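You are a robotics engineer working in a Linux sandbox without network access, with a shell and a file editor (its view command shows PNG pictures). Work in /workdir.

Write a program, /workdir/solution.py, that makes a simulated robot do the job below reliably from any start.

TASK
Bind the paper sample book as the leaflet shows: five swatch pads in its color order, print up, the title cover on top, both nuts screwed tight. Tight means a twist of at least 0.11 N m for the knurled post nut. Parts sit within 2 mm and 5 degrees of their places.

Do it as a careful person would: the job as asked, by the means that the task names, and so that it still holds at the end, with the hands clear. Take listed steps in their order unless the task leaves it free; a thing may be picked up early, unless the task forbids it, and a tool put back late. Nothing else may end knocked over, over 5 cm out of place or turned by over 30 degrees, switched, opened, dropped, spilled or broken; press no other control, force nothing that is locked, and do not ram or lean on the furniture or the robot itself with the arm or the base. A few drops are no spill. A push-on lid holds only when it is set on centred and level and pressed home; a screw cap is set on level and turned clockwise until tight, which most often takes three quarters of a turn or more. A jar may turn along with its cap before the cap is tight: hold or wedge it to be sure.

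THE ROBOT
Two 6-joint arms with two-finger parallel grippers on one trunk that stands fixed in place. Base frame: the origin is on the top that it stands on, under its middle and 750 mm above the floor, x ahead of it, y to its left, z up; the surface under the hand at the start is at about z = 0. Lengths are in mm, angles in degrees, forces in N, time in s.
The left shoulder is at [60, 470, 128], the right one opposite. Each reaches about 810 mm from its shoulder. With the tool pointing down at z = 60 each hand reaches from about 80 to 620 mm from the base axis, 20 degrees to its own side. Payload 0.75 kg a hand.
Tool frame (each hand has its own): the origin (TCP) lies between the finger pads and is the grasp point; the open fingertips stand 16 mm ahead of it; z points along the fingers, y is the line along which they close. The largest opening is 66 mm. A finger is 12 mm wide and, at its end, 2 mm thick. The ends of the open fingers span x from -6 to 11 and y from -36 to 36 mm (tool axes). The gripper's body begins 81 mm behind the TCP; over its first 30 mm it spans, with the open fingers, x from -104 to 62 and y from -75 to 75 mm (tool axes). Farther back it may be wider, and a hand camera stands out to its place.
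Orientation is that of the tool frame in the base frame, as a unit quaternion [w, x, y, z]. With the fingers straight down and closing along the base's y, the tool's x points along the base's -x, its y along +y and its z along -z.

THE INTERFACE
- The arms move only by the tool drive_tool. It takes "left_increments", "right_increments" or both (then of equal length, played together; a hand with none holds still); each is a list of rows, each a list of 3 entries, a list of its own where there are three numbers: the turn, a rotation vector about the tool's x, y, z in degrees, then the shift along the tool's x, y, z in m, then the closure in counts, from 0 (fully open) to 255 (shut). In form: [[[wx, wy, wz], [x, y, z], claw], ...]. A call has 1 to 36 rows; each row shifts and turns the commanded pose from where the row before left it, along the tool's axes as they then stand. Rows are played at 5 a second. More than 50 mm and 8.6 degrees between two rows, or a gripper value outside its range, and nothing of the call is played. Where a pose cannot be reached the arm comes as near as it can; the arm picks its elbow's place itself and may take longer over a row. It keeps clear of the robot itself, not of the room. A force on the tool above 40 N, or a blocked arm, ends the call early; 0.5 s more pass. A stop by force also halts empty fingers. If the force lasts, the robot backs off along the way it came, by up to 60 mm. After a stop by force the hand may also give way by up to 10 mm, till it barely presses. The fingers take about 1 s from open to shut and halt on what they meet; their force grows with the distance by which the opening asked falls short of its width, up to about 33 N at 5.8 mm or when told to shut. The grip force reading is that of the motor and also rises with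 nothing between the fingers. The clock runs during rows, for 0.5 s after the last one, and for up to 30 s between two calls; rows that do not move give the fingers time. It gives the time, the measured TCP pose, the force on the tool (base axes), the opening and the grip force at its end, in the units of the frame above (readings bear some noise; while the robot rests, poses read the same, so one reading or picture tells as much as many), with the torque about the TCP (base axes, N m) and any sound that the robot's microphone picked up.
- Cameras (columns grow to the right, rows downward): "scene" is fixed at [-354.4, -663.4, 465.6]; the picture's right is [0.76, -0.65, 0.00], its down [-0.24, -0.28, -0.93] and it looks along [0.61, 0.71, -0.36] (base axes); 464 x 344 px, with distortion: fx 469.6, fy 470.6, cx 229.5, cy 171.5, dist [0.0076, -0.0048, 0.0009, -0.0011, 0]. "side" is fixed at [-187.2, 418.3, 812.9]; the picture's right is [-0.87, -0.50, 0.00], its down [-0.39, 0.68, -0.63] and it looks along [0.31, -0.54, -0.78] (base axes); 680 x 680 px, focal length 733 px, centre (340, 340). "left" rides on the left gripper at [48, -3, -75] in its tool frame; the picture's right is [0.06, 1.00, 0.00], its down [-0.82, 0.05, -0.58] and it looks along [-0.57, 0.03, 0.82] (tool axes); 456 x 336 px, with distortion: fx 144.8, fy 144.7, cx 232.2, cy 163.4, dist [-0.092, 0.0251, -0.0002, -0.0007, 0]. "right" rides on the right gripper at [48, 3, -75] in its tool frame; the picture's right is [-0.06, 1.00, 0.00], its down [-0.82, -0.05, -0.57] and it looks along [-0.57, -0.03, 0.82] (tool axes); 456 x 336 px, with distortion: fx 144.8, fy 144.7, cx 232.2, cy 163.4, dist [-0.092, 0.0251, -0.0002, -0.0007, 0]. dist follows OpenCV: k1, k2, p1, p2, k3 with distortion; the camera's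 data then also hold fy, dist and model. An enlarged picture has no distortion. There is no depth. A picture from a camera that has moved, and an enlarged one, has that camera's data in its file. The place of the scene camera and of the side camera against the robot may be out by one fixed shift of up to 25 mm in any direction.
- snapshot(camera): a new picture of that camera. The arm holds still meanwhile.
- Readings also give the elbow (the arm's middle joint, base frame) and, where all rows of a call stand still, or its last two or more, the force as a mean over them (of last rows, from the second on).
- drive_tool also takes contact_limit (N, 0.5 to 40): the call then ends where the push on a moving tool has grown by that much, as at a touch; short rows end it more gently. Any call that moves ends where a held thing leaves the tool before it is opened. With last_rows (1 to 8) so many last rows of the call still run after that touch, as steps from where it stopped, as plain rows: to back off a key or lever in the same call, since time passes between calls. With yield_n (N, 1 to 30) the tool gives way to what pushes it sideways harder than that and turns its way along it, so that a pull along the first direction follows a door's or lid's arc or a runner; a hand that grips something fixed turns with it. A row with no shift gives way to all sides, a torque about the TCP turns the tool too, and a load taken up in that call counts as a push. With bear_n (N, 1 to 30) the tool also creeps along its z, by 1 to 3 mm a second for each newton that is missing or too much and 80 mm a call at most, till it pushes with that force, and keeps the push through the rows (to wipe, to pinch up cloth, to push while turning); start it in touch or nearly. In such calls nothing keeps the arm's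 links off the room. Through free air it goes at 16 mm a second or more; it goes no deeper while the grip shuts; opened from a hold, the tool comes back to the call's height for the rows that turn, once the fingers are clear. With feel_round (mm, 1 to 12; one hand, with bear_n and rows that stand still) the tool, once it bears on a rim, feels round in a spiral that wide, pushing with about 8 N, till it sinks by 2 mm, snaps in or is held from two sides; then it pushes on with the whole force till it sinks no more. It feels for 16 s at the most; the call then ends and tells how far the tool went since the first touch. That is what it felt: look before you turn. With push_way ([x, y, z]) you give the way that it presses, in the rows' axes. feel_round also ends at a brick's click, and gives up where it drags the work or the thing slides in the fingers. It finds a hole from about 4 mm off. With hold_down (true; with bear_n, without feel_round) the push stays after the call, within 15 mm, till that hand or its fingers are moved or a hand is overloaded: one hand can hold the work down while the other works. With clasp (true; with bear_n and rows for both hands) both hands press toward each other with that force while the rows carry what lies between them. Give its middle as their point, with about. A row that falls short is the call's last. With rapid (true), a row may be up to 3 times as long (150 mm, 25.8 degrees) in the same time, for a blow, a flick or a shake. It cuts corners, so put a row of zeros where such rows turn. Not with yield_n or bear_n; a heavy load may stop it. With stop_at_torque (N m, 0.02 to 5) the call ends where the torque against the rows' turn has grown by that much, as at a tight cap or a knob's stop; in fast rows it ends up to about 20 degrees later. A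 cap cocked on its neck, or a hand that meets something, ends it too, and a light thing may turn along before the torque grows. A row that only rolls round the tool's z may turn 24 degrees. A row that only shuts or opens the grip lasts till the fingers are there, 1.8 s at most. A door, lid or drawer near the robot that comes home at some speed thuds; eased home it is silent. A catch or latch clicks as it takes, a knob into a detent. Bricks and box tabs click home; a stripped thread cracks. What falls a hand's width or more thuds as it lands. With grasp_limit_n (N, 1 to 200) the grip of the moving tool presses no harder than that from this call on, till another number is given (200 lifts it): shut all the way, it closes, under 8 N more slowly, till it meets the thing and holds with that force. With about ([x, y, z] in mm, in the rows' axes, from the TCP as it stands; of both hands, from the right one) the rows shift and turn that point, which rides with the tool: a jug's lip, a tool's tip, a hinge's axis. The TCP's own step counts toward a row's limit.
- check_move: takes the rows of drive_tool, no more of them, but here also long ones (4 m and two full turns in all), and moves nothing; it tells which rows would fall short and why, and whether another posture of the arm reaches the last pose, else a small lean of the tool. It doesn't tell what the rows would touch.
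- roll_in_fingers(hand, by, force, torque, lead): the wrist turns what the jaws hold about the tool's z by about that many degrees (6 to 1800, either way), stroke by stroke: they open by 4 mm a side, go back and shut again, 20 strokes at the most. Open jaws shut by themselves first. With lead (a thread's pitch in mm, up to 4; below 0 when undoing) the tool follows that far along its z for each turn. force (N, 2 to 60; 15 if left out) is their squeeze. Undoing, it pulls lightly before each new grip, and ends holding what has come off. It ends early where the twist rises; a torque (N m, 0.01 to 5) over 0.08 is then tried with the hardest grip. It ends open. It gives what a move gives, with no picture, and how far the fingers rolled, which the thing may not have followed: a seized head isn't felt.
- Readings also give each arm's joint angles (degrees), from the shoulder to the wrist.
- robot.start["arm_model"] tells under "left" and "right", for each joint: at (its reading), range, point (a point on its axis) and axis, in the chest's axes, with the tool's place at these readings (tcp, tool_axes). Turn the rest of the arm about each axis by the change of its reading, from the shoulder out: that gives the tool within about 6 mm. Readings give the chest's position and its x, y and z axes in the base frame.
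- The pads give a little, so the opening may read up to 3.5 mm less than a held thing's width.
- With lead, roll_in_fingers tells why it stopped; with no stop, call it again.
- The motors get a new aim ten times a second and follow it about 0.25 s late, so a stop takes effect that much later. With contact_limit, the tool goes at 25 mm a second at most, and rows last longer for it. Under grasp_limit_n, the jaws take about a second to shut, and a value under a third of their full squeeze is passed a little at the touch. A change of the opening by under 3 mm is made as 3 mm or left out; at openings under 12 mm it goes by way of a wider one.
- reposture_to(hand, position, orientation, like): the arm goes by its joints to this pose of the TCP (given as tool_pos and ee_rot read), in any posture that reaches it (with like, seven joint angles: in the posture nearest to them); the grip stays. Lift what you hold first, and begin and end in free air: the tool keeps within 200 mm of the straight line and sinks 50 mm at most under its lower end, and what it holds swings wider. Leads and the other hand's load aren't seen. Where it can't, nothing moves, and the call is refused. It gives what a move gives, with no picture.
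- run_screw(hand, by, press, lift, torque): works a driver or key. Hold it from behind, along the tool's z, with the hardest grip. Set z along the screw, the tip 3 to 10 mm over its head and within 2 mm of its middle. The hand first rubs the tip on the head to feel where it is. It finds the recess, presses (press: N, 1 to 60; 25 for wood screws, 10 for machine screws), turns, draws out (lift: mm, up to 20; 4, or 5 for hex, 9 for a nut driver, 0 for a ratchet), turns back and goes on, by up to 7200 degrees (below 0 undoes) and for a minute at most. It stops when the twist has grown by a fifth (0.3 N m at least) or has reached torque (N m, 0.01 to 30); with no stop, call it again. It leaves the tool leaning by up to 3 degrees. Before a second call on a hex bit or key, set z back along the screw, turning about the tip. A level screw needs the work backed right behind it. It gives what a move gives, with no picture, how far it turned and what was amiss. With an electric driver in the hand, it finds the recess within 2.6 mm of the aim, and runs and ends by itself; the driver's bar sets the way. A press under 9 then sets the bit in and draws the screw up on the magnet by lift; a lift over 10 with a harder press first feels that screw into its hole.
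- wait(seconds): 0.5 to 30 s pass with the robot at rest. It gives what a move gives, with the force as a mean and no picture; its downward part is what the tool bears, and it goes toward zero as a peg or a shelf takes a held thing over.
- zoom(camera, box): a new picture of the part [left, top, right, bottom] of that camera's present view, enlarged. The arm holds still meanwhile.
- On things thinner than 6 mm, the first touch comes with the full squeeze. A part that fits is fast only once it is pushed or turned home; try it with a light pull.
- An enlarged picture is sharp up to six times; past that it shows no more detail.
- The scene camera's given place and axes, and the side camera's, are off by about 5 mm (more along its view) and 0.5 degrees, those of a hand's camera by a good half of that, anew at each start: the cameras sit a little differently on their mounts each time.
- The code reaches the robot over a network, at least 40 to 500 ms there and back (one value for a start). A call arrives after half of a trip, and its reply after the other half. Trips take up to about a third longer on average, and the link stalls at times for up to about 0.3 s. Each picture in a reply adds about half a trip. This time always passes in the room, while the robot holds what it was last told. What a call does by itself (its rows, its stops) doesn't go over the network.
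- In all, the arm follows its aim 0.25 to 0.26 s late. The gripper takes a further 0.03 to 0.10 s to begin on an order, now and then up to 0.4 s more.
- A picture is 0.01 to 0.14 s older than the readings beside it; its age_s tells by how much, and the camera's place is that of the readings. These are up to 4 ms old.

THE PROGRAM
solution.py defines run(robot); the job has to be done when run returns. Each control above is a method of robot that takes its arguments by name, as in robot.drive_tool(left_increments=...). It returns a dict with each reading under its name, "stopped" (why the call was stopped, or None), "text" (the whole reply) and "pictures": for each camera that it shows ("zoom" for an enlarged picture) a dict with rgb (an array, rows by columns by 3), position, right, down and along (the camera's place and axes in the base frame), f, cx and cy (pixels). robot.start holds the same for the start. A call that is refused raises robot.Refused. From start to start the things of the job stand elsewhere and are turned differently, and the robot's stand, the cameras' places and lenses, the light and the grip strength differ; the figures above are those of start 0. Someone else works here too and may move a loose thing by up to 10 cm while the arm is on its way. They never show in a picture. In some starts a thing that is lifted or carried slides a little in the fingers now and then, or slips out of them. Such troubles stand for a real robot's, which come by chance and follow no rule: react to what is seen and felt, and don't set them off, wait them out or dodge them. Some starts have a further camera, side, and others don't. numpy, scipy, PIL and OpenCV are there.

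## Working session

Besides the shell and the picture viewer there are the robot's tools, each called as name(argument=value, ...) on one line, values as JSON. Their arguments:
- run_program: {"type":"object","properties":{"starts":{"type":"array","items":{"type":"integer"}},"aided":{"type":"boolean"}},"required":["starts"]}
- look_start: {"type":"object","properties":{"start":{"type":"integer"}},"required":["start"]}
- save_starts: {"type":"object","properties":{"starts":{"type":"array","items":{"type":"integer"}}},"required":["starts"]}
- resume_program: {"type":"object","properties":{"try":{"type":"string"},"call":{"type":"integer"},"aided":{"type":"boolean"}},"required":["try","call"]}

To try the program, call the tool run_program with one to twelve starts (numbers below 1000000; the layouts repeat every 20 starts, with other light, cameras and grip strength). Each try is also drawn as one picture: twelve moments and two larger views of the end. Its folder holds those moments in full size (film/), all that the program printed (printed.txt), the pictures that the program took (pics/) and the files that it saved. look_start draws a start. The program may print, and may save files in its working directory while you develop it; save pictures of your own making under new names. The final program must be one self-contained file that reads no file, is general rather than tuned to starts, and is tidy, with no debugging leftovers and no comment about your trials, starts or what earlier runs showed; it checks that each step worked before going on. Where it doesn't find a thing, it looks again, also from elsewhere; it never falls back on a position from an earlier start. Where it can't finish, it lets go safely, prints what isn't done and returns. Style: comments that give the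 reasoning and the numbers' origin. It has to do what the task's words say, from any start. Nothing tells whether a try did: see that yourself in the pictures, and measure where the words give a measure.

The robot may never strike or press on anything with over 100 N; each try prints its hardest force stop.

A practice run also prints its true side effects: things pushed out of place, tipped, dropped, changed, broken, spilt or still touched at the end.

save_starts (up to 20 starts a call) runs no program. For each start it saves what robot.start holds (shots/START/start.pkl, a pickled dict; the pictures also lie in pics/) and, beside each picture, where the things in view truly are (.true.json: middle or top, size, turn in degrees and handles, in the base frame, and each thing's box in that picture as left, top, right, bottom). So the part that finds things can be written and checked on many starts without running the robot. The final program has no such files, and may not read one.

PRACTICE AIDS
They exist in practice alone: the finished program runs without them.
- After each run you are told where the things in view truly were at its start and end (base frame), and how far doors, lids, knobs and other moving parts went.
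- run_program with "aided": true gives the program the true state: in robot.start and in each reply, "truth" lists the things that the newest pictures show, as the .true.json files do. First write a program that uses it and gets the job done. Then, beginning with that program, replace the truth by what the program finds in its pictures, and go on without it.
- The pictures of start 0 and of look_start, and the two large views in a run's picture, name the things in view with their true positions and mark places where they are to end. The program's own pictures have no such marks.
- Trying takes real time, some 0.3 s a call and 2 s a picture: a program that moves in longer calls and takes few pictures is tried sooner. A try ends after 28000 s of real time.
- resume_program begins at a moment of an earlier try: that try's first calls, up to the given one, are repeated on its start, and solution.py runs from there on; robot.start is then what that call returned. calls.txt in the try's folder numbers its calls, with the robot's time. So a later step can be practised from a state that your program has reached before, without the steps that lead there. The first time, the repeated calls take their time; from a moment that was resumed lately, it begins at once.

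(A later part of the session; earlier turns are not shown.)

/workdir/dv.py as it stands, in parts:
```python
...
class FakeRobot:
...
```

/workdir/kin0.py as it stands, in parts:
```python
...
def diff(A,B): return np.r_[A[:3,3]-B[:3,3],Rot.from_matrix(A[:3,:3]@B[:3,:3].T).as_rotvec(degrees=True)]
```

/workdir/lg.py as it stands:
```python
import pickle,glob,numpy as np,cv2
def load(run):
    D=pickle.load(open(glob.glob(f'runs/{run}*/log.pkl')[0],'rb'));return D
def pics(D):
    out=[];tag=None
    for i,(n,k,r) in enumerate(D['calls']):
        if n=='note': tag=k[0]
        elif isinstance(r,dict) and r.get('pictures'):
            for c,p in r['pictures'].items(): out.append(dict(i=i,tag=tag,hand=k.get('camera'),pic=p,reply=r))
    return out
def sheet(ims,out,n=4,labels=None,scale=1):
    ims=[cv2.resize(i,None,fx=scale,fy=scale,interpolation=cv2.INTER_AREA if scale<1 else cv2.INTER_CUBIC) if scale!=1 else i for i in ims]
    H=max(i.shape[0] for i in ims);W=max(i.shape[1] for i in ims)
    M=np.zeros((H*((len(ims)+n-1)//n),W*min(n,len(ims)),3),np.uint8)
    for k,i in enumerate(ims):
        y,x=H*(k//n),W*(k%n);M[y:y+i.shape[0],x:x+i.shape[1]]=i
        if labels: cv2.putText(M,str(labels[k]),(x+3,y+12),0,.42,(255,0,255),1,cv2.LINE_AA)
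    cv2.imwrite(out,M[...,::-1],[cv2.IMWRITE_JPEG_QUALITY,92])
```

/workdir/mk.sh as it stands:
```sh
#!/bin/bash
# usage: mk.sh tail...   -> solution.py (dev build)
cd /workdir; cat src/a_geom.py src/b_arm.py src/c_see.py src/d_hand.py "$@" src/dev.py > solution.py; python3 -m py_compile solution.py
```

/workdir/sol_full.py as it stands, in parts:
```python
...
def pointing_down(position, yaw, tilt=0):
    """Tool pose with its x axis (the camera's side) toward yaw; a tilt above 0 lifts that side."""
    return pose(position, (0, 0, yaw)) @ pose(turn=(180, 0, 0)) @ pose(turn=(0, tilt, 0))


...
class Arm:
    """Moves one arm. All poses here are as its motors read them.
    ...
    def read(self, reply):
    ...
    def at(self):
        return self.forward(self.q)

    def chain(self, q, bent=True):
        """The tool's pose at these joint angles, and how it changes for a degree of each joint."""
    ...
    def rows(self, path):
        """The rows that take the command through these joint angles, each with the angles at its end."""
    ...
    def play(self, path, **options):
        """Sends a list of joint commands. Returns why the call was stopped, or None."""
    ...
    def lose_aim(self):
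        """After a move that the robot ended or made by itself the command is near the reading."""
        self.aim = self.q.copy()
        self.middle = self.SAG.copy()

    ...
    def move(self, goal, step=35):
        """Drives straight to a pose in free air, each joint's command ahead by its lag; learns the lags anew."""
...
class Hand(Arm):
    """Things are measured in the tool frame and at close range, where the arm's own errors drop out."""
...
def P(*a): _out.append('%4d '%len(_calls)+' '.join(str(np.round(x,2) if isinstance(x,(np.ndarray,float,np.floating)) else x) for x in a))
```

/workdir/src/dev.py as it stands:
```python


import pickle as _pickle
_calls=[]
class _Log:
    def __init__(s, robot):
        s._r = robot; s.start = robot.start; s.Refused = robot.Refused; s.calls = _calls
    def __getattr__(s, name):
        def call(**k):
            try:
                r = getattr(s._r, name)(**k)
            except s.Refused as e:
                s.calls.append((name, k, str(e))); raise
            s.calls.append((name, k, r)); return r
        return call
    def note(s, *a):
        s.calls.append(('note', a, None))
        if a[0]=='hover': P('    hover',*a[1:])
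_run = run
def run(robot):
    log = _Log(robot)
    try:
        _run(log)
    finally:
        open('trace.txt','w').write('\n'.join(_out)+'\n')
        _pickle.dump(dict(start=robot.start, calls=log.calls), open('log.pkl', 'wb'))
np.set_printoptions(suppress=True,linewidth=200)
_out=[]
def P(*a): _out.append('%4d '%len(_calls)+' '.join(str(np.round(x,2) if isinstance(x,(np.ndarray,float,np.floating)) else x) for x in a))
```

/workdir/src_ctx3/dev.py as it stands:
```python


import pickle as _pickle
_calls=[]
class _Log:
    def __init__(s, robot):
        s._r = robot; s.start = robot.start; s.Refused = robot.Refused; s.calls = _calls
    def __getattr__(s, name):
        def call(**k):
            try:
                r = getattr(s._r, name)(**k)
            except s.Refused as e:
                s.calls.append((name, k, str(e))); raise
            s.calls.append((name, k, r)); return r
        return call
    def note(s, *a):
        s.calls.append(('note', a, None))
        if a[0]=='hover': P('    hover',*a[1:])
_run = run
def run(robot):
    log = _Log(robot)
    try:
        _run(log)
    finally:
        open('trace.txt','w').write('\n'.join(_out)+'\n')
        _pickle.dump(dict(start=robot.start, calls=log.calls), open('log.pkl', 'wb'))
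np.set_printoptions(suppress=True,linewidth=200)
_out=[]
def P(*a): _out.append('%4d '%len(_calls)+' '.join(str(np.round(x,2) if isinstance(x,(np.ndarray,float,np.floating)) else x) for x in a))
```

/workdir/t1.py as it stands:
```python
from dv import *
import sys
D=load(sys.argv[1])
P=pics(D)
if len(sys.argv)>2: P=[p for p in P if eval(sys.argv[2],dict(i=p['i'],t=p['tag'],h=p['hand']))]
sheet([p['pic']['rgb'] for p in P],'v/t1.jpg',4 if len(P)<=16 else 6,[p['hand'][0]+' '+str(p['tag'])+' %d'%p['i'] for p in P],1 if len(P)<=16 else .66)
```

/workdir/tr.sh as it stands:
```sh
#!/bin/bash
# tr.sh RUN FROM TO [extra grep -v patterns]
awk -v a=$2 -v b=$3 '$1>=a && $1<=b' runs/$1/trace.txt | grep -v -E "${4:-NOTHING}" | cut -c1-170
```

```bash
cd /workdir && cat > t21.py <<'E'
from lg import *
import sys
# call-by-call: pose, force, width; truth of named things at pictures
run,names,a,b=sys.argv[1],sys.argv[2].split(','),int(sys.argv[3]),int(sys.argv[4])
D=load(run)
for i,(n,k,r) in enumerate(D['calls']):
    if a<=i<=b and n!='note' and isinstance(r,dict):
        if n=='zoom': print(i,'zoom',D['calls'][i-1][1][0],[(t['name'][:4],t['centre'],t['yaw'],t['tilt']) for t in r.get('truth',[]) if any(t['name'].startswith(x) for x in names)])
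        elif n=='drive_tool':
            h='left' if 'left_increments' in k else 'right'
            print(i,h[0],len(k[h+'_increments']),r[h+'_tool_pos'],r[h+'_wrist_force'],r[h+'_gripper_width'],r[h+'_joint angles'][3],(r['stopped'] or '')[:50])
E
python3 t21.py 023_start204 knur,back 648 666; python3 t1.py 023_start204 "640<i<735 and t in('post','heldnut')"; grep -h " grip " runs/023_start*/trace.txt | awk '$3<20{print $4}' | tr '\n' ' '
```

```text
648 r 9 [286.5, 65.6, 114.8] [-5.6, -11.1, -3.3] 16.4 32.7 
652 zoom post [('knur', [293.0, -37.0, 64.0], -62.0, 0), ('knur', [290.0, 61.0, 102.0], -75.0, 3), ('back', [275.0, 10.0, 38.0], -87.0, 0)]
653 r 4 [285.3, 64.7, 99.8] [-4.9, -12.6, -1.7] 16.4 30.4 
654 r 9 [285.6, 64.0, 92.1] [-0.6, -2.6, -2.1] 16.4 32.8 
656 r 2 [285.4, 63.9, 82.4] [-6.4, -14.1, 0.8] 15.7 32.2 
657 r 12 [285.5, 64.5, 90.0] [2.3, 5.8, 1.3] 15.7 33.9 
660 zoom heldnut [('knur', [295.0, -37.0, 65.0], -61.0, 2), ('knur', [289.0, 60.0, 76.0], -66.0, 2), ('back', [276.0, 11.0, 40.0], -87.0, 2)]
661 r 5 [286.4, 65.4, 116.4] [-2.0, -2.9, -0.9] 15.7 22.2 
664 zoom heldnut [('knur', [295.0, -37.0, 65.0], -61.0, 2), ('knur', [290.0, 61.0, 103.0], -66.0, 2), ('back', [276.0, 11.0, 40.0], -87.0, 2)]
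665 r 9 [285.2, 64.5, 114.9] [2.1, 5.7, 1.4] 15.7 32.8 
666 r 9 [286.6, 62.8, 111.1] [2.3, 4.7, 0.7] 15.7 34.7 
32.3 33.3 32.8 25.8 26.1 32.7 33.6 33.0 33.6 27.0 27.0 27.3 26.9 26.8 20.7 20.8 21.1 27.4 27.4 20.7 21.4 20.5 23.8 26.6 27.2 27.1 26.9 27.1 26.9 27.4 26.6 27.0 31.5 30.9 
```

View /workdir/v/t1.jpg

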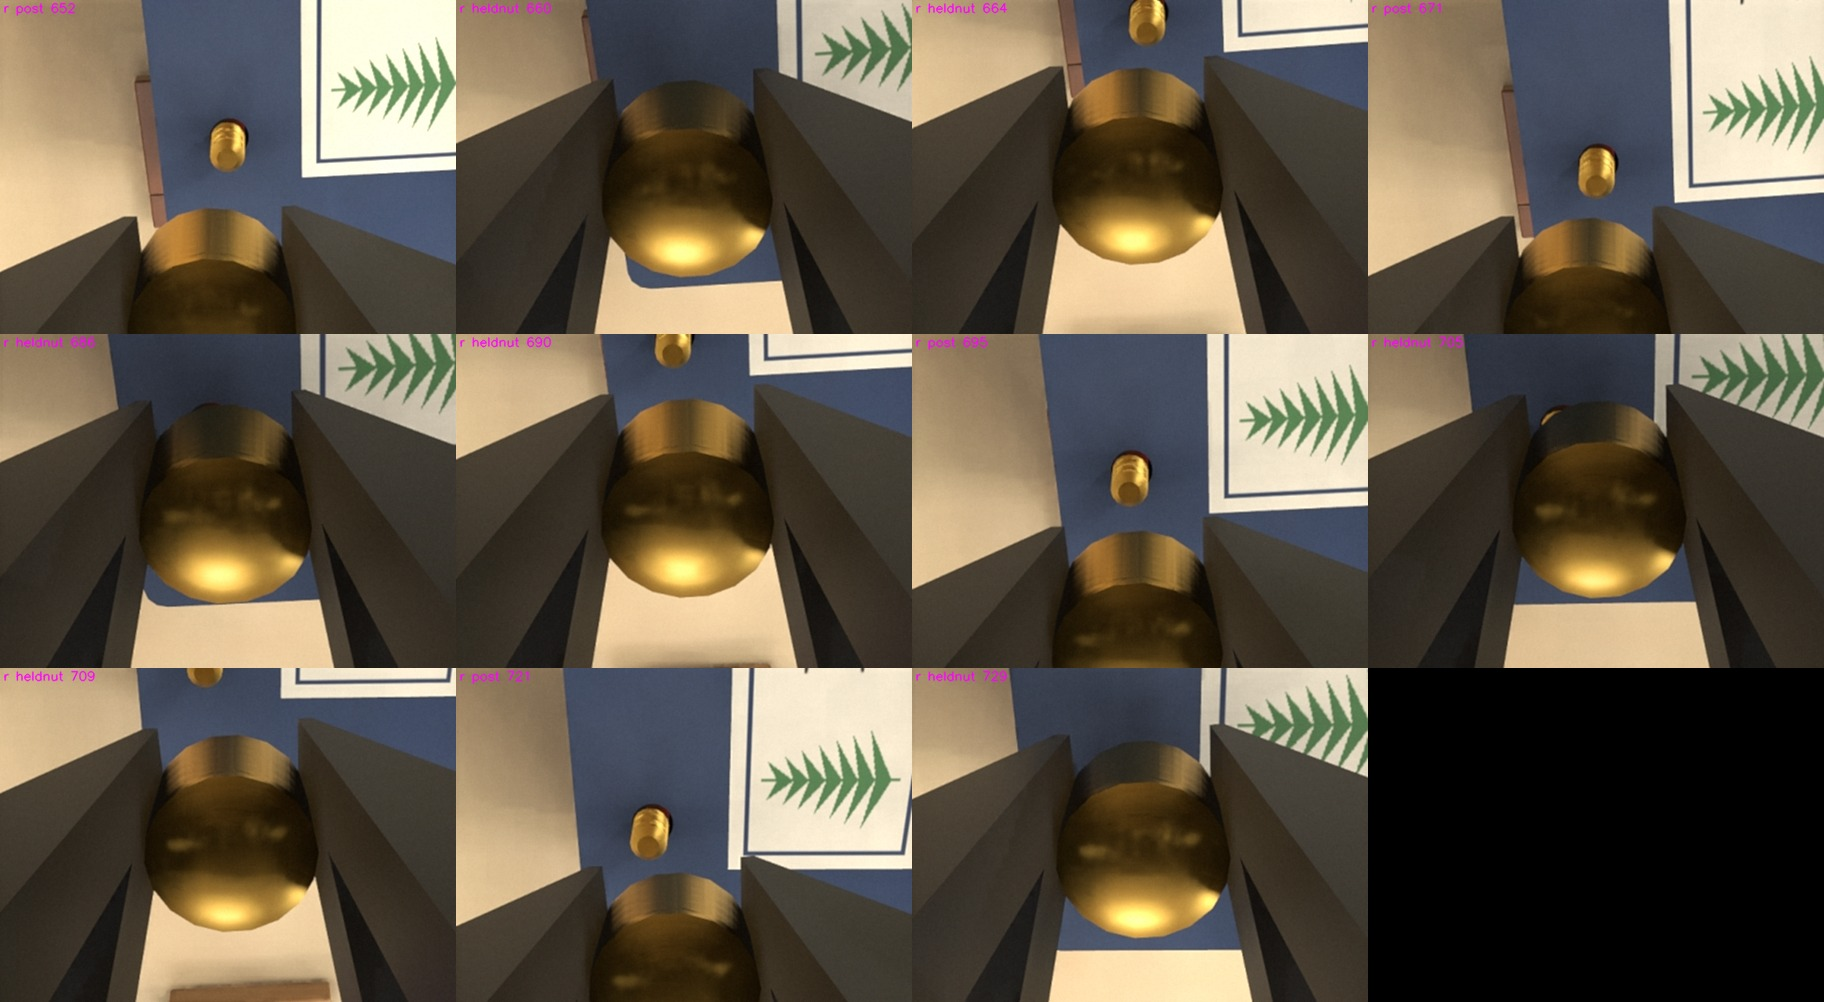

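```bash
cd /workdir && for s in 200 203 206 208 209 214 216 218; do echo "== $s: grip $(grep ' roll ' runs/023_start$s/trace.txt | awk '{print $7}' | tr '\n' ' ' | cut -c1-10)"; grep -E "twists|roll .*stopped" runs/023_start$s/trace.txt | sed 's/stopped in.*//' | cut -c1-110; done; grep -h "roll_in" -B0 runs/017_start5/calls.txt | head -3; grep -i -E "rif|roll_in|rolled" runs/017_start5/trace.txt | cut -c1-250 | head
```

```text
== 200: grip 33.2 33.2 
 639   roll 58.45 M -0.13 16.7 32.5 
 651   twists [0.03, 0.05, 0.02, 0.02, 0.03, 0.04] 0.03 33.6
 662   twists [0.16, 0.18, 0.19, 0.18] 0.18 16.7
 847   roll 50.51 M -0.13 16.5 33.0 
 859   twists [0.03, 0.05, 0.01, -0.01, 0.0, 0.02] 0.03 33.6
 870   twists [0.15, 0.19, 0.17] 0.17 16.7
== 203: grip 26.3 26.4 
 675   roll 56.23 M -0.05 16.8 26.2 
 688   twists [-0.02, 0.02, 0.03, 0.01, 0.01, 0.05] 0.02 33.6
 703   twists [0.18, 0.13, 0.14, 0.14, 0.18, 0.16, 0.18] 0.17 16.8
 910   roll 45.3 M -0.13 16.8 25.7 
 927   twists [0.01, 0.04, 0.02, 0.04, 0.02, 0.06] 0.04 33.6
 937   twists [0.19, 0.2, 0.23] 0.21 16.8
== 206: grip 27.4 27.0 
 773   roll 22.67 M -0.08 15.8 26.7 
 785   twists [0.03, 0.03, 0.04, 0.0, 0.0, 0.05] 0.03 33.8
 799   twists [0.14, 0.09, 0.1, 0.12, 0.06, 0.13, 0.16] 0.12 16.7
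 810   twists [0.23, 0.18, 0.15] 0.19 17.2
 989   roll 31.7 M -0.15 16.7 27.3 
1001   twists [0.0, 0.01, 0.06, 0.03, 0.02, -0.01] 0.04 33.7
1013   twists [0.2, 0.18, 0.2] 0.19 16.9
== 208: grip 21.0 21.6 
 692   roll 74.05 M -0.14 15.9 21.2 
 701   roll 35.96 M -0.2 15.9 20.8 
 710   roll 5.21 M -0.1 17.3 20.7 
 723   roll 67.6 M 0.0 0.0 15.9 
 734   roll 3.88 M -0.09 17.2 20.4 
 746   twists [0.02, -0.02, 0.03, 0.0, 0.04, 0.04] 0.03 34.0
 757   twists [0.15, 0.13, 0.2, 0.21] 0.18 17.1
== 209: grip 26.8 26.9 
 595   roll -50.99 M -0.09 16.6 27.3 
 612   twists [0.05, 0.05, 0.01, 0.01, 0.0, 0.05] 0.04 33.8
 624   twists [0.15, 0.14, 0.17, 0.18, 0.22] 0.19 16.6
 785   roll 74.63 M -0.11 16.6 26.5 
 797   twists [0.02, 0.04, 0.03, 0.07, 0.04, 0.04] 0.05 33.8
 808   twists [0.17, 0.16, 0.12, 0.05] 0.15 16.9
 822   twists [0.17, 0.13, 0.1, 0.09, 0.08, 0.14, 0.16] 0.13 16.6
 836   twists [0.12, 0.18, 0.13, 0.11, 0.09, 0.15, 0.2] 0.15 16.6
 849   twists [0.16, 0.14, 0.12, 0.13, 0.05] 0.14 16.9
 862   twists [0.16, 0.16, 0.12, 0.07] 0.15 16.9
 874   twists [0.1, 0.13, 0.15, 0.1, 0.05] 0.13 16.9
 890   twists [0.13, 0.14, 0.08, 0.06, 0.08, 0.07, 0.18] 0.12 16.6
 902   twists [0.14, 0.15, 0.15, 0.1, 0.01] 0.15 16.9
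 914   twists [0.16, 0.14, 0.16, 0.12, 0.02] 0.15 16.9
 925   twists [0.14, 0.16, 0.15, 0.05] 0.15 16.9
 939   twists [0.13, 0.12, 0.13, 0.1, 0.1, 0.07, 0.13] 0.13 16.9
 951   twists [0.18, 0.16, 0.14, 0.09, 0.07] 0.16 16.9
 963   twists [0.22, 0.15, 0.13, 0.1, 0.09] 0.17 16.9
== 214: grip 21.5 20.8 
 626   roll -27.45 M -0.15 16.8 21.0 
 638   twists [0.06, 0.02, -0.02, 0.05, -0.02, 0.04] 0.03 33.9
 653   twists [0.14, 0.16, 0.13, 0.14, 0.17, 0.1, 0.1] 0.15 17.2
 665   twists [0.15, 0.16, 0.19, 0.17] 0.17 16.8
 907   roll 40.32 M -0.13 16.8 20.9 
 919   twists [0.02, 0.01, 0.05, 0.03, 0.0, 0.02] 0.03 33.5
 933   twists [0.14, 0.15, 0.19, 0.16, 0.15, 0.15, 0.09] 0.17 17.2
 945   twists [0.12, 0.13, 0.2, 0.24] 0.19 17.2
== 216: grip 26.7 27.4 
 630   roll 129.36 M -0.07 16.6 26.7 
 654   roll 149.29 M -0.12 16.8 27.1 
 695   roll 118.91 M -0.13 15.9 26.8 
 709   roll 151.74 M -0.13 16.8 27.1 
 719   roll 106.12 M -0.13 15.9 27.1 
 738   twists [0.0, 0.0, -0.03, 0.03, -0.02, 0.02] 0.01 33.8
 753   twists [0.06, 0.03, 0.0, 0.02, 0.02, 0.05, 0.09] 0.05 16.8
 768   twists [0.05, 0.05, 0.04, 0.03, 0.04, 0.05, 0.05] 0.05 15.9
 776   roll 138.56 M -0.11 16.8 27.4 
 796   twists [0.11, 0.07, 0.05, 0.03, 0.06, 0.1, 0.06] 0.08 15.7
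 813   twists [0.02, 0.08, 0.02, 0.07, 0.02, 0.12, -0.01] 0.07 16.8
 828   twists [0.05, 0.03, 0.08, 0.01, 0.08, 0.02, 0.06] 0.06 16.6
 843   twists [0.01, 0.07, 0.0, 0.05, 0.03, 0.06, 0.03] 0.05 15.9
 876   roll 118.01 M -0.11 16.8 27.4 
 893   twists [0.03, 0.09, 0.07, 0.06, 0.1, 0.06, 0.03] 0.08 16.1
 909   twists [0.04, 0.08, 0.04, 0.08, 0.07, 0.11, 0.09] 0.09 16.2
 925   twists [0.02, 0.04, 0.05, 0.08, 0.02, 0.01, 0.03] 0.06 16.9
 940   twists [0.05, 0.06, 0.02, 0.07, 0.0, 0.08, 0.01] 0.05 15.9
 954   twists [0.01, 0.07, 0.02, 0.05, 0.06, 0.02, 0.05] 0.05 16.8
 962   roll 72.67 M -0.15 15.9 27.2 
 972   twists [0.19, 0.19, 0.24] 0.21 16.8
1413   roll 41.11 M -0.02 16.6 27.5 
1421   roll 94.2 M -0.11 16.8 26.9 
1430   roll 146.05 M -0.14 16.6 27.1 
1446   roll 172.32 M -0.13 15.9 27.0 
1472   roll 97.67 M -0.04 15.9 27.2 
1500   roll 159.64 M -0.06 15.9 26.9 
1515   twists [0.06, -0.02, 0.02, 0.03, 0.07, 0.07] 0.06 33.9
1532   twists [0.07, 0.04, 0.06, 0.0, 0.04, 0.07, 0.0] 0.06 16.9
1542   roll 141.02 M -0.09 15.9 26.8 
1561   twists [0.07, 0.01, 0.02, 0.08, 0.03, 0.04, 0.05] 0.05 16.0
1570   roll 173.15 M -0.06 16.6 26.9 
1595   twists [0.04, 0.05, 0.09, 0.06, 0.06, 0.09, 0.05] 0.07 16.8
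1608   roll 97.06 M -0.12 15.9 27.4 
1627   twists [0.03, 0.05, 0.04, 0.0, 0.03, 0.06, 0.0] 0.04 16.0
1636   roll 120.95 M -0.1 16.6 27.3 
1651   twists [0.05, 0.07, 0.02, 0.06, 0.0, 0.05, 0.06] 0.05 16.9
1662   roll 149.63 M -0.14 15.9 26.6 
1677   twists [0.06, 0.05, 0.04, 0.06, 0.03, 0.04, 0.03] 0.05 16.8
1693   roll 132.06 M -0.15 15.9 27.0 
1705   twists [0.15, 0.19, 0.25] 0.2 16.0
== 218: grip 31.2 31.4 
 634   roll 57.27 M -0.13 16.4 31.3 
 647   twists [0.0, 0.02, -0.03, 0.03, 0.0, 0.02] 0.02 33.5
 660   twists [0.16, 0.11, 0.12, 0.15, 0.18, 0.21] 0.18 16.7
 840   roll 65.18 M -0.12 16.7 30.7 
 852   twists [0.02, 0.03, 0.0, 0.0, 0.04, 0.01] 0.02 33.8
 865   twists [0.1, 0.11, 0.12, 0.15, 0.2, 0.2] 0.18 16.7
331 665.4 s roll_in_fingers
--
334 669.9 s roll_in_fingers
 436   roll [ 0.94 -0.14 -6.39  0.25 -0.2  -0.19] 0.0 the jaws are shut, and hold nothing ['clock: 665.4', 'fingers rolled: 0.0', 'strokes: 0', 'stopped: the jaws are shut, and hold nothing']
 439   rolled 0.0 [ 0.09  1.2  -6.4 ] [ 0.62 -2.39 11.57] [-0.03 -0.    1.  ]
 440   roll [ 0.94 -0.14 -6.39  0.25 -0.2  -0.19] 0.0 the jaws are shut, and hold nothing ['clock: 669.9', 'fingers rolled: 0.0', 'strokes: 0', 'stopped: the jaws are shut, and hold nothing']
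 443   rolled 0.0 [ 0.09  1.2  -6.4 ] [ 0.62 -2.39 11.57] [-0.03 -0.    1.  ]
 444   roll [ 1.04 -0.14 -6.39  0.24 -0.2  -0.19] 0.0 the jaws are shut, and hold nothing ['clock: 674.4', 'fingers rolled: 0.0', 'strokes: 0', 'stopped: the jaws are shut, and hold nothing']
 447   rolled 0.0 [ 0.09  1.3  -6.4 ] [ 0.62 -2.39 11.57] [-0.03 -0.    1.  ]
 448   roll [ 1.04 -0.14 -6.39  0.24 -0.2  -0.19] 0.0 the jaws are shut, and hold nothing ['clock: 679.0', 'fingers rolled: 0.0', 'strokes: 0', 'stopped: the jaws are shut, and hold nothing']
 451   rolled 0.0 [ 0.09  1.3  -6.4 ] [ 0.62 -2.39 11.57] [-0.03 -0.    1.  ]
 452   roll [ 1.04 -0.14 -6.29  0.24 -0.2  -0.19] 0.0 the jaws are shut, and hold nothing ['clock: 683.5', 'fingers rolled: 0.0', 'strokes: 0', 'stopped: the jaws are shut, and hold nothing']
 455   rolled 0.0 [ 0.09  1.3  -6.3 ] [ 0.62 -2.39 11.57] [-0.03 -0.    1.  ]
```

```bash
cd /workdir && cat > t22.py <<'E'
from dv import *
import sys
# joint torques from the readings, against joint motion in the last call
for run in sys.argv[1:]:
  D=load(run)
  for h in('left','right'):
    a=Arm(FakeRobot(D['start']),h);rows=[]
    for n,k,r in D['calls']:
        if n=='drive_tool' and isinstance(r,dict) and h+'_increments' in k:
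            q0=a.q.copy();a.read(r);T,J=a.chain(a.q)
            Jr=np.vstack([J[:3]/np.radians(1)/1000,J[3:]])
            tau=Jr.T@np.r_[r[h+'_wrist_force'],r[h+'_moment']]
            if a.width>60: rows.append(np.r_[a.q-q0,tau,len(k[h+'_increments'])])
    R=np.array(rows);out=[]
    for j in range(6):
        m=R[:,12]!=9
        up,dn=R[m&(R[:,j]>4),6+j],R[m&(R[:,j]<-4),6+j]
        out.append('%5.2f(%.2f)/%5.2f(%.2f)'%(np.median(up),np.std(up),np.median(dn),np.std(dn)))
    print(run[9:],h[0],*out)
E
python3 t22.py 023_start200 023_start201 023_start204 023_start208 023_start216
```

```text
200 l -0.47(0.07)/ 0.28(0.16)  2.13(1.20)/-0.23(0.09) -2.44(0.59)/ 3.01(1.12)   nan(nan)/  nan(nan)  0.36(0.85)/-0.69(0.84) -0.02(0.01)/ 0.03(0.02)
200 r -0.13(0.18)/ 0.12(0.09)  0.90(0.84)/-0.01(0.58) -2.28(0.57)/ 2.81(1.42) -0.02(0.00)/-0.14(0.12) -0.27(0.99)/-0.03(0.96) -0.02(0.03)/ 0.04(0.02)
201 l -0.21(0.17)/ 0.20(0.33)  1.16(0.84)/-0.08(0.75) -2.23(0.54)/ 2.52(1.07)   nan(nan)/-0.10(0.13) -0.03(1.19)/-0.48(1.05) -0.03(0.02)/ 0.02(0.02)
201 r -0.25(0.21)/ 0.11(0.18) -0.51(1.30)/-0.36(0.38) -2.31(0.72)/ 1.50(1.64) -0.09(0.00)/-0.27(0.00) -0.11(0.44)/-0.21(0.99) -0.03(0.02)/ 0.03(0.02)
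204 l -0.04(0.29)/ 0.20(0.18)  1.43(0.91)/-0.22(0.52) -2.16(0.34)/ 3.28(1.24)   nan(nan)/  nan(nan) -0.08(1.35)/-0.07(1.04) -0.03(0.01)/ 0.02(0.02)
204 r -0.22(0.26)/ 0.07(0.25)  0.68(0.99)/-0.11(0.21) -2.30(0.67)/ 1.32(1.39) -0.18(0.00)/-0.23(0.00)  0.73(1.17)/-1.36(1.20)  0.00(0.02)/ 0.02(0.02)
208 l -0.42(0.16)/ 0.07(0.19)  1.33(0.99)/-0.06(0.81) -2.14(0.94)/ 3.15(0.91)  0.17(0.00)/  nan(nan) -0.05(1.52)/-0.98(1.37) -0.01(0.01)/ 0.02(0.01)
208 r -0.08(0.28)/ 0.23(0.27)  0.91(0.96)/-0.02(0.44) -2.22(0.78)/ 2.06(1.24)  0.21(0.00)/-0.47(0.00)  0.03(1.51)/-1.27(1.09) -0.01(0.03)/ 0.02(0.02)
216 l -0.28(0.03)/ 0.18(0.16)  1.33(0.57)/-0.11(0.13) -2.29(0.89)/ 1.35(0.91)   nan(nan)/  nan(nan) -0.22(0.86)/ 0.12(1.06) -0.02(0.01)/-0.01(0.02)
216 r -0.11(0.19)/ 0.21(0.20)  0.94(1.00)/-0.17(0.45) -2.32(0.76)/ 3.05(1.34)  0.01(0.00)/ 0.03(0.21) -0.08(1.22)/-0.14(0.80) -0.02(0.02)/ 0.01(0.03)
numpy/_core/fromnumeric.py:3860: RuntimeWarning: Mean of empty slice.
  return _methods._mean(a, axis=axis, dtype=dtype,
numpy/_core/_methods.py:144: RuntimeWarning: invalid value encountered in scalar divide
  ret = ret.dtype.type(ret / rcount)
numpy/_core/_methods.py:222: RuntimeWarning: Degrees of freedom <= 0 for slice
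  ret = _var(a, axis=axis, dtype=dtype, out=out, ddof=ddof,
numpy/_core/_methods.py:180: RuntimeWarning: invalid value encountered in divide
  arrmean = um.true_divide(arrmean, div, out=arrmean,
numpy/_core/_methods.py:214: RuntimeWarning: invalid value encountered in scalar divide
  ret = ret.dtype.type(ret / rcount)
```

```bash
cd /workdir && ./tr.sh 023_start216 498 552 "track" | tail -22; python3 t21.py 023_start216 knur 543 552;  ./tr.sh 023_start216 655 676 "track"; python3 t21.py 023_start216 knur 668 676; python3 t1.py 023_start216 "520<i<550 or 1000<i<1036"
```

```text
 498 post [48. 16.  0.] 677.2
 503   top 0.9
 507     tip 0.38 [ 5 26]
 513   spot [ 104.04 -150.8    13.  ] 2
 515     nutfit 0.84
 522   spot [ 101.7  -151.07   13.  ] 2
 524     nutfit 1.0
 524     bore 0.0 0.99
 524   nut [ 107.74 -149.89    0.07] [-0.98 -0.18  0.06] right
 533     hover 2 1.03 -0.83
 536     nutfit 0.94
 536   near [-2.02  2.56  1.61]
 538     hover 1 0.78 0.34
 540   grip 16.2 26.6
 544     touch 10 14.0 [ 2.9  6.3 -1.3]
 545     touch 6 6.3 [0.3 0.6 3.5]
 546     touch 2 2.3 [1.5 0.9 4.4]
 547     touch -2 -1.9 [1.7 0.6 5. ]
 548     touch -6 -5.6 [-1.1 -0.1  8.7]
 549     touch -10 -5.7 [-4.6 -6.2 24.9]
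 550 TROUBLE the right arm was stopped: stopped in row 2 (right hand): the force on the tool passed its limit at 53 N (the readings are from after the stop); the commande
543 r 2 [176.2, -258.6, 46.5] [2.9, 6.3, -1.3] 16.1 141.2 
544 r 2 [176.3, -259.4, 38.8] [0.3, 0.6, 3.5] 16.1 141.6 
545 r 2 [175.6, -259.8, 34.8] [1.5, 0.9, 4.4] 16.1 142.1 
546 r 2 [175.7, -258.8, 30.6] [1.7, 0.6, 5.0] 16.1 142.2 
547 r 2 [175.6, -259.0, 26.9] [-1.1, -0.1, 8.7] 16.2 142.6 
548 r 2 [175.8, -258.9, 26.8] [-4.6, -6.2, 24.9] 16.2 142.6 
549 r 2 [175.8, -258.8, 26.9] [-0.7, 1.3, 7.6] 16.2 142.6 stopped in row 2 (right hand): the force on the to
550 r 9 [176.0, -258.0, 121.9] [1.1, 0.1, -5.4] 16.1 132.9 
551 r 18 [106.5, -149.2, 109.6] [-0.9, -6.8, -1.7] 16.0 117.0 
552 r 6 [106.7, -148.2, 28.6] [-0.6, 1.8, 3.5] 16.0 125.0 
 659   nut at [238.96 -78.46  60.86] depth 4.47 in tool [ 2.82  0.42 11.22]
 666     hover 6 0.37 2.47
 668   roll 179.86 M 0.05 15.9 27.3 
 673   nut at [239.15 -78.72  60.34] depth 4.99 in tool [ 3.44  0.08 11.74]
 674 TROUBLE the right arm was stopped: stopped in row 1 (right hand): the force on the tool passed its limit at 40 N (the readings are from after the stop); the commande
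668 r 3 [240.2, -78.9, 72.2] [0.3, -1.9, -1.0] 33.8 97.6 
669 r 23 [235.7, -75.9, 72.1] [-0.2, 2.3, 1.0] 34.1 97.6 
672 zoom open [('knur', [243.0, -88.0, 67.0], -63.0, 0), ('knur', [111.0, -157.0, 9.0], 100.0, 87)]
673 r 9 [236.9, -75.9, 74.3] [1.9, 2.3, 1.1] 33.9 97.6 stopped in row 1 (right hand): the force on the to
674 r 6 [236.5, -75.8, 122.2] [-0.5, 0.2, -4.6] 33.9 93.5 
675 r 3 [236.6, -75.1, 124.5] [-0.8, -1.5, -5.0] 65.9 93.0 
676 r 10 [242.1, -76.9, 113.4] [-3.2, -7.9, -2.5] 65.9 90.4 
```

View /workdir/v/t1.jpg

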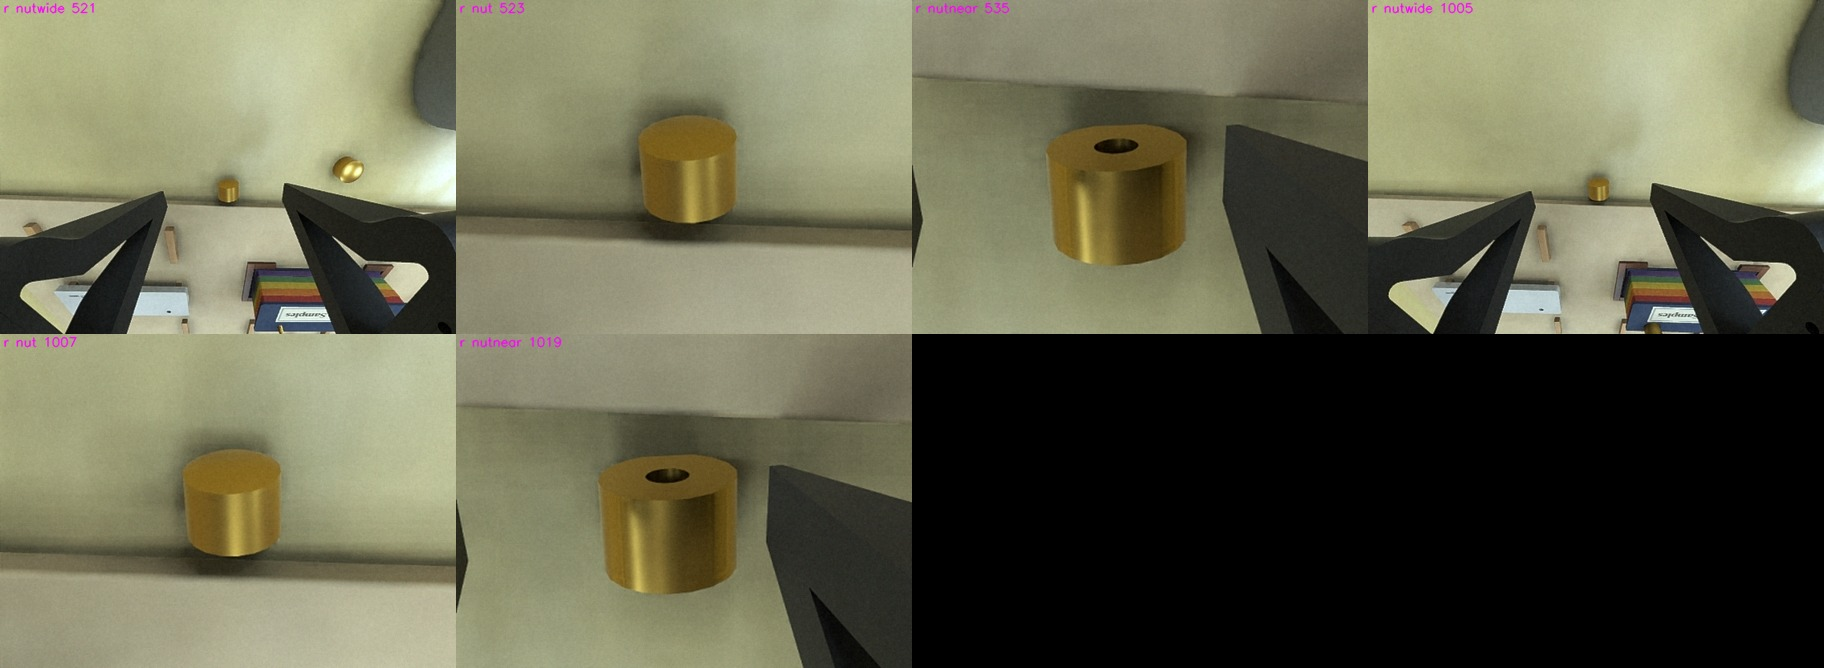

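```bash
cd /workdir && cat > src/x9.py <<'E'
def run(robot):
    a=Hand(robot,'right')
    for name,n,ang,tr in (('pure8',20,8,0),('pure23',7,23,0),('tiny8',20,8,1e-5),('pure2',20,2,0),('still',20,0,0)):
        a.move(pointing_down((250,-60,150),-90-80));a.move(pointing_down((260,-50,120),-90-80));a.play([a.q+a.middle])
        out=[];F=[]
        for k in range(12):
            for s in(1,-1):
                r=robot.drive_tool(right_increments=[[[0,0,-s*ang],[tr,tr,tr],0]]*n)
            out.append(r['right_tool_pos']+[r['right_joint angles'][6]]);F.append(r['right_wrist_force'])
        a.read(r);a.lose_aim()
        out=np.array(out);P(name,'std of steps',np.diff(out,axis=0).std(axis=0),'total',out[-1]-out[0],'F',np.diff(F,axis=0).std(axis=0))
E
./mk.sh src/x9.py
```

```text
(no output)
```

run_program(starts=[201], aided=true)

```text
start 201: the program ran to its end; ended at 515 s after 135 calls; force stops 0; side effects: none; picture: runs/024_start201/film.png
truly, at the start (base frame, mm): purple swatch pad middle [372.0, 240.0, 24.0], turned -87.0 degrees; green swatch pad middle [202.0, 231.0, 24.0], turned -87.0 degrees; yellow swatch pad middle [228.0, -219.0, 24.0], turned -87.0 degrees; orange swatch pad middle [398.0, -209.0, 24.0], turned 93.0 degrees; red swatch pad middle [287.0, 236.0, 24.0], turned 93.0 degrees; title cover middle [385.0, 16.0, 21.0], turned -87.0 degrees; knurled post nut middle [138.0, 66.0, 7.0], turned 7.0 degrees; knurled post nut middle [187.0, 7.0, 19.0], turned 41.0 degrees; back cover middle [275.0, 10.0, 38.0], turned -87.0 degrees; sample book board middle [300.0, 11.0, 10.0], turned -87.0 degrees; white swatch pad middle [313.0, -214.0, 24.0], turned -87.0 degrees; leaflet middle [606.0, 36.0, 133.0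], turned -79.0 degrees
truly, at the end (base frame, mm): purple swatch pad middle [372.0, 240.0, 24.0], turned -87.0 degrees; green swatch pad middle [202.0, 231.0, 24.0], turned -87.0 degrees; yellow swatch pad middle [228.0, -219.0, 24.0], turned -87.0 degrees; orange swatch pad middle [398.0, -209.0, 24.0], turned 93.0 degrees; red swatch pad middle [287.0, 236.0, 24.0], turned 93.0 degrees; title cover middle [385.0, 16.0, 21.0], turned -87.0 degrees; knurled post nut middle [138.0, 66.0, 7.0], turned 7.0 degrees; knurled post nut middle [187.0, 7.0, 19.0], turned 41.0 degrees; back cover middle [275.0, 10.0, 38.0], turned -87.0 degrees; sample book board middle [300.0, 11.0, 10.0], turned -87.0 degrees; white swatch pad middle [313.0, -214.0, 24.0], turned -87.0 degrees; leaflet middle [606.0, 36.0, 133.0], turned -79.0 degrees
```

```bash
cd /workdir && cat runs/024_start201/trace.txt | cut -c1-200
```

```text
  27 pure8 std of steps [0.68 0.26 0.56 0.22] total [ 0.6  0.  -0.9  0.1] F [1.89 2.71 1.35]
  54 pure23 std of steps [0.44 0.75 0.83 0.35] total [ 0.  -0.5  0.   0.6] F [2.31 4.7  1.42]
  81 tiny8 std of steps [0.32 0.38 0.53 0.19] total [ 0.  -0.2 -0.2 -0.1] F [2.4  3.86 1.79]
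 108 pure2 std of steps [0.38 0.24 0.12 0.2 ] total [-0.5  0.2  0.1  0.2] F [1.13 2.26 1.15]
 135 still std of steps [0.03 0.1  0.04 0.  ] total [ 0.1 -0.1  0.3  0. ] F [0.62 0.41 0.96]
```

```bash
cd /workdir && cat > t23.py <<'E'
from dv import *
import glob
first=True
for run in sorted(glob.glob('runs/023_*'))+['runs/021_start6','runs/021_start12']:
  D=load(run[5:]);A={h:Arm(FakeRobot(D['start']),h) for h in('left','right')};res={}
  for n,k,r in D['calls']:
    if n=='drive_tool' and isinstance(r,dict):
        h='left' if 'left_increments' in k else 'right';a=A[h];q0=a.q.copy();p0=a.at[:3,3];a.read(r);rows=k[h+'_increments']
        if len(rows)>=20 and abs(rows[5][0][2])>7 and np.linalg.norm(rows[5][1])<0.001 and not r['stopped']:
            if first: print(rows[5]);first=False
            res.setdefault((h[0],round(a.distance if 0 else np.linalg.norm((p0-a.shoulder)[:2])/40)*40,'fw' if rows[5][0][2]>0 else 'bk'),[]).append(np.r_[a.at[:3,3]-p0])
  for key,v in sorted(res.items()):
    v=np.array(v)
    if len(v)>2: print(run[14:],key,len(v),np.round(v.mean(0),1),np.round(v.std(0),1),'maxup %.1f'%v[:,2].max())
E
python3 t23.py
```

```text
[[-0.006311750528358514, -2.5268059854905655e-05, -7.84760183834175], [-9.426249215863437e-06, 3.7601199875325617e-07, 7.580230729331561e-09], 124]
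200 ('r', 440, 'bk') 12 [ 0.8 -0.3 -0.1] [0.4 0.5 0.2] maxup 0.2
200 ('r', 440, 'fw') 11 [-0.8  0.1  0.1] [0.5 0.5 0.3] maxup 0.6
200 ('r', 520, 'bk') 12 [0.7 0.5 0.5] [0.9 0.6 0.7] maxup 1.5
200 ('r', 520, 'fw') 11 [-0.6  0.   0.4] [0.8 0.4 0.7] maxup 1.9
201 ('l', 560, 'bk') 5 [ 0.4  0.4 -2.1] [0.9 0.9 2.9] maxup 2.2
201 ('l', 560, 'fw') 4 [-0.6 -0.2  2.5] [1.1 0.6 1.8] maxup 4.9
203 ('r', 480, 'bk') 12 [ 0.6 -0.3  0.1] [0.5 0.5 0.1] maxup 0.4
203 ('r', 480, 'fw') 11 [-1.3  0.9 -0.2] [0.6 0.5 0.2] maxup 0.2
203 ('r', 560, 'bk') 12 [ 0.4 -0.1 -0.5] [0.6 0.7 1.4] maxup 3.5
203 ('r', 560, 'fw') 11 [-0.9  0.4  1.3] [0.8 0.6 1.4] maxup 4.8
204 ('r', 480, 'bk') 12 [ 0.1 -0.1  0.1] [0.3 0.4 0. ] maxup 0.1
204 ('r', 480, 'fw') 11 [-0.4  0.3  0. ] [0.3 0.3 0.1] maxup 0.3
204 ('r', 600, 'bk') 11 [-0.1  0.1  0.1] [0.1 0.4 1.4] maxup 2.5
204 ('r', 600, 'fw') 10 [0.1 0.2 0.7] [0.5 0.8 0.9] maxup 2.6
206 ('r', 440, 'bk') 12 [0.3 0.4 0.1] [0.3 0.4 0.4] maxup 1.3
206 ('r', 440, 'fw') 11 [-0.5  0.3 -0.1] [0.4 0.7 0.4] maxup 0.6
206 ('r', 520, 'bk') 12 [-0.   0.2 -0.1] [0.3 0.3 0.9] maxup 1.9
206 ('r', 520, 'fw') 11 [-0.3 -0.2  0.1] [0.3 0.3 0.2] maxup 0.5
208 ('r', 480, 'bk') 12 [0.2 0.1 0.3] [0.6 0.7 0.5] maxup 1.4
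208 ('r', 480, 'fw') 11 [-0.4  0.4  0.3] [0.4 0.5 1.3] maxup 4.1
209 ('l', 480, 'bk') 12 [-0.6 -0.2  0. ] [0.9 0.3 0.3] maxup 0.9
209 ('l', 480, 'fw') 11 [ 1.4 -0.6  0.6] [0.7 0.4 0.3] maxup 1.1
209 ('r', 480, 'bk') 12 [ 0.3 -0.4 -0.2] [0.3 0.7 0.3] maxup 0.1
209 ('r', 480, 'fw') 11 [-0.5  0.4 -0. ] [0.4 0.5 0.1] maxup 0.1
214 ('l', 480, 'bk') 12 [ 0.2  0.6 -0.4] [0.6 0.9 0.4] maxup 0.2
214 ('l', 480, 'fw') 11 [-0.1 -0.4  0.3] [0.9 0.6 0.4] maxup 1.0
214 ('r', 480, 'bk') 12 [ 0.   0.1 -0.1] [0.6 0.5 0.6] maxup 1.5
214 ('r', 480, 'fw') 11 [0.1 0.1 0.4] [0.6 0.5 0.9] maxup 3.0
216 ('r', 440, 'bk') 5 [-1.6  1.2  0. ] [1.7 1.1 0.1] maxup 0.1
216 ('r', 440, 'fw') 4 [ 2.1 -1.9 -0.1] [0.8 0.6 0. ] maxup -0.1
216 ('r', 520, 'bk') 6 [-0.7  0.3 -0.6] [0.8 0.6 0.9] maxup 0.2
218 ('r', 440, 'bk') 12 [ 0.  -0.3  0.1] [0.5 0.4 0.2] maxup 0.4
218 ('r', 440, 'fw') 11 [-0.7  0.5  0.1] [0.4 0.4 0.3] maxup 1.1
218 ('r', 520, 'bk') 12 [-0.2  0.1 -0.1] [0.5 0.6 0.6] maxup 1.3
218 ('r', 520, 'fw') 11 [-0.8  0.2 -0.2] [0.6 0.4 0.4] maxup 0.7
6 ('r', 440, 'bk') 12 [ 0.3 -0.2  0.1] [0.5 0.5 0.3] maxup 0.8
6 ('r', 440, 'fw') 11 [-0.9  0.5 -0. ] [0.7 0.4 0.3] maxup 0.5
6 ('r', 520, 'bk') 12 [0.2 0.  0.4] [0.3 0.6 0.8] maxup 1.9
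6 ('r', 520, 'fw') 11 [-1.2  0.7  0. ] [0.7 0.6 0.4] maxup 1.0
12 ('l', 480, 'bk') 12 [ 0.3 -0.1  0.2] [0.4 0.6 0.3] maxup 1.2
12 ('l', 480, 'fw') 11 [ 0.2 -0.4  0.3] [0.4 0.7 0.7] maxup 2.3
12 ('r', 480, 'bk') 12 [0.7 0.1 0.3] [0.6 0.4 0.3] maxup 0.8
12 ('r', 480, 'fw') 11 [-0.5  0.2  0.1] [0.7 0.5 0.3] maxup 0.7
```

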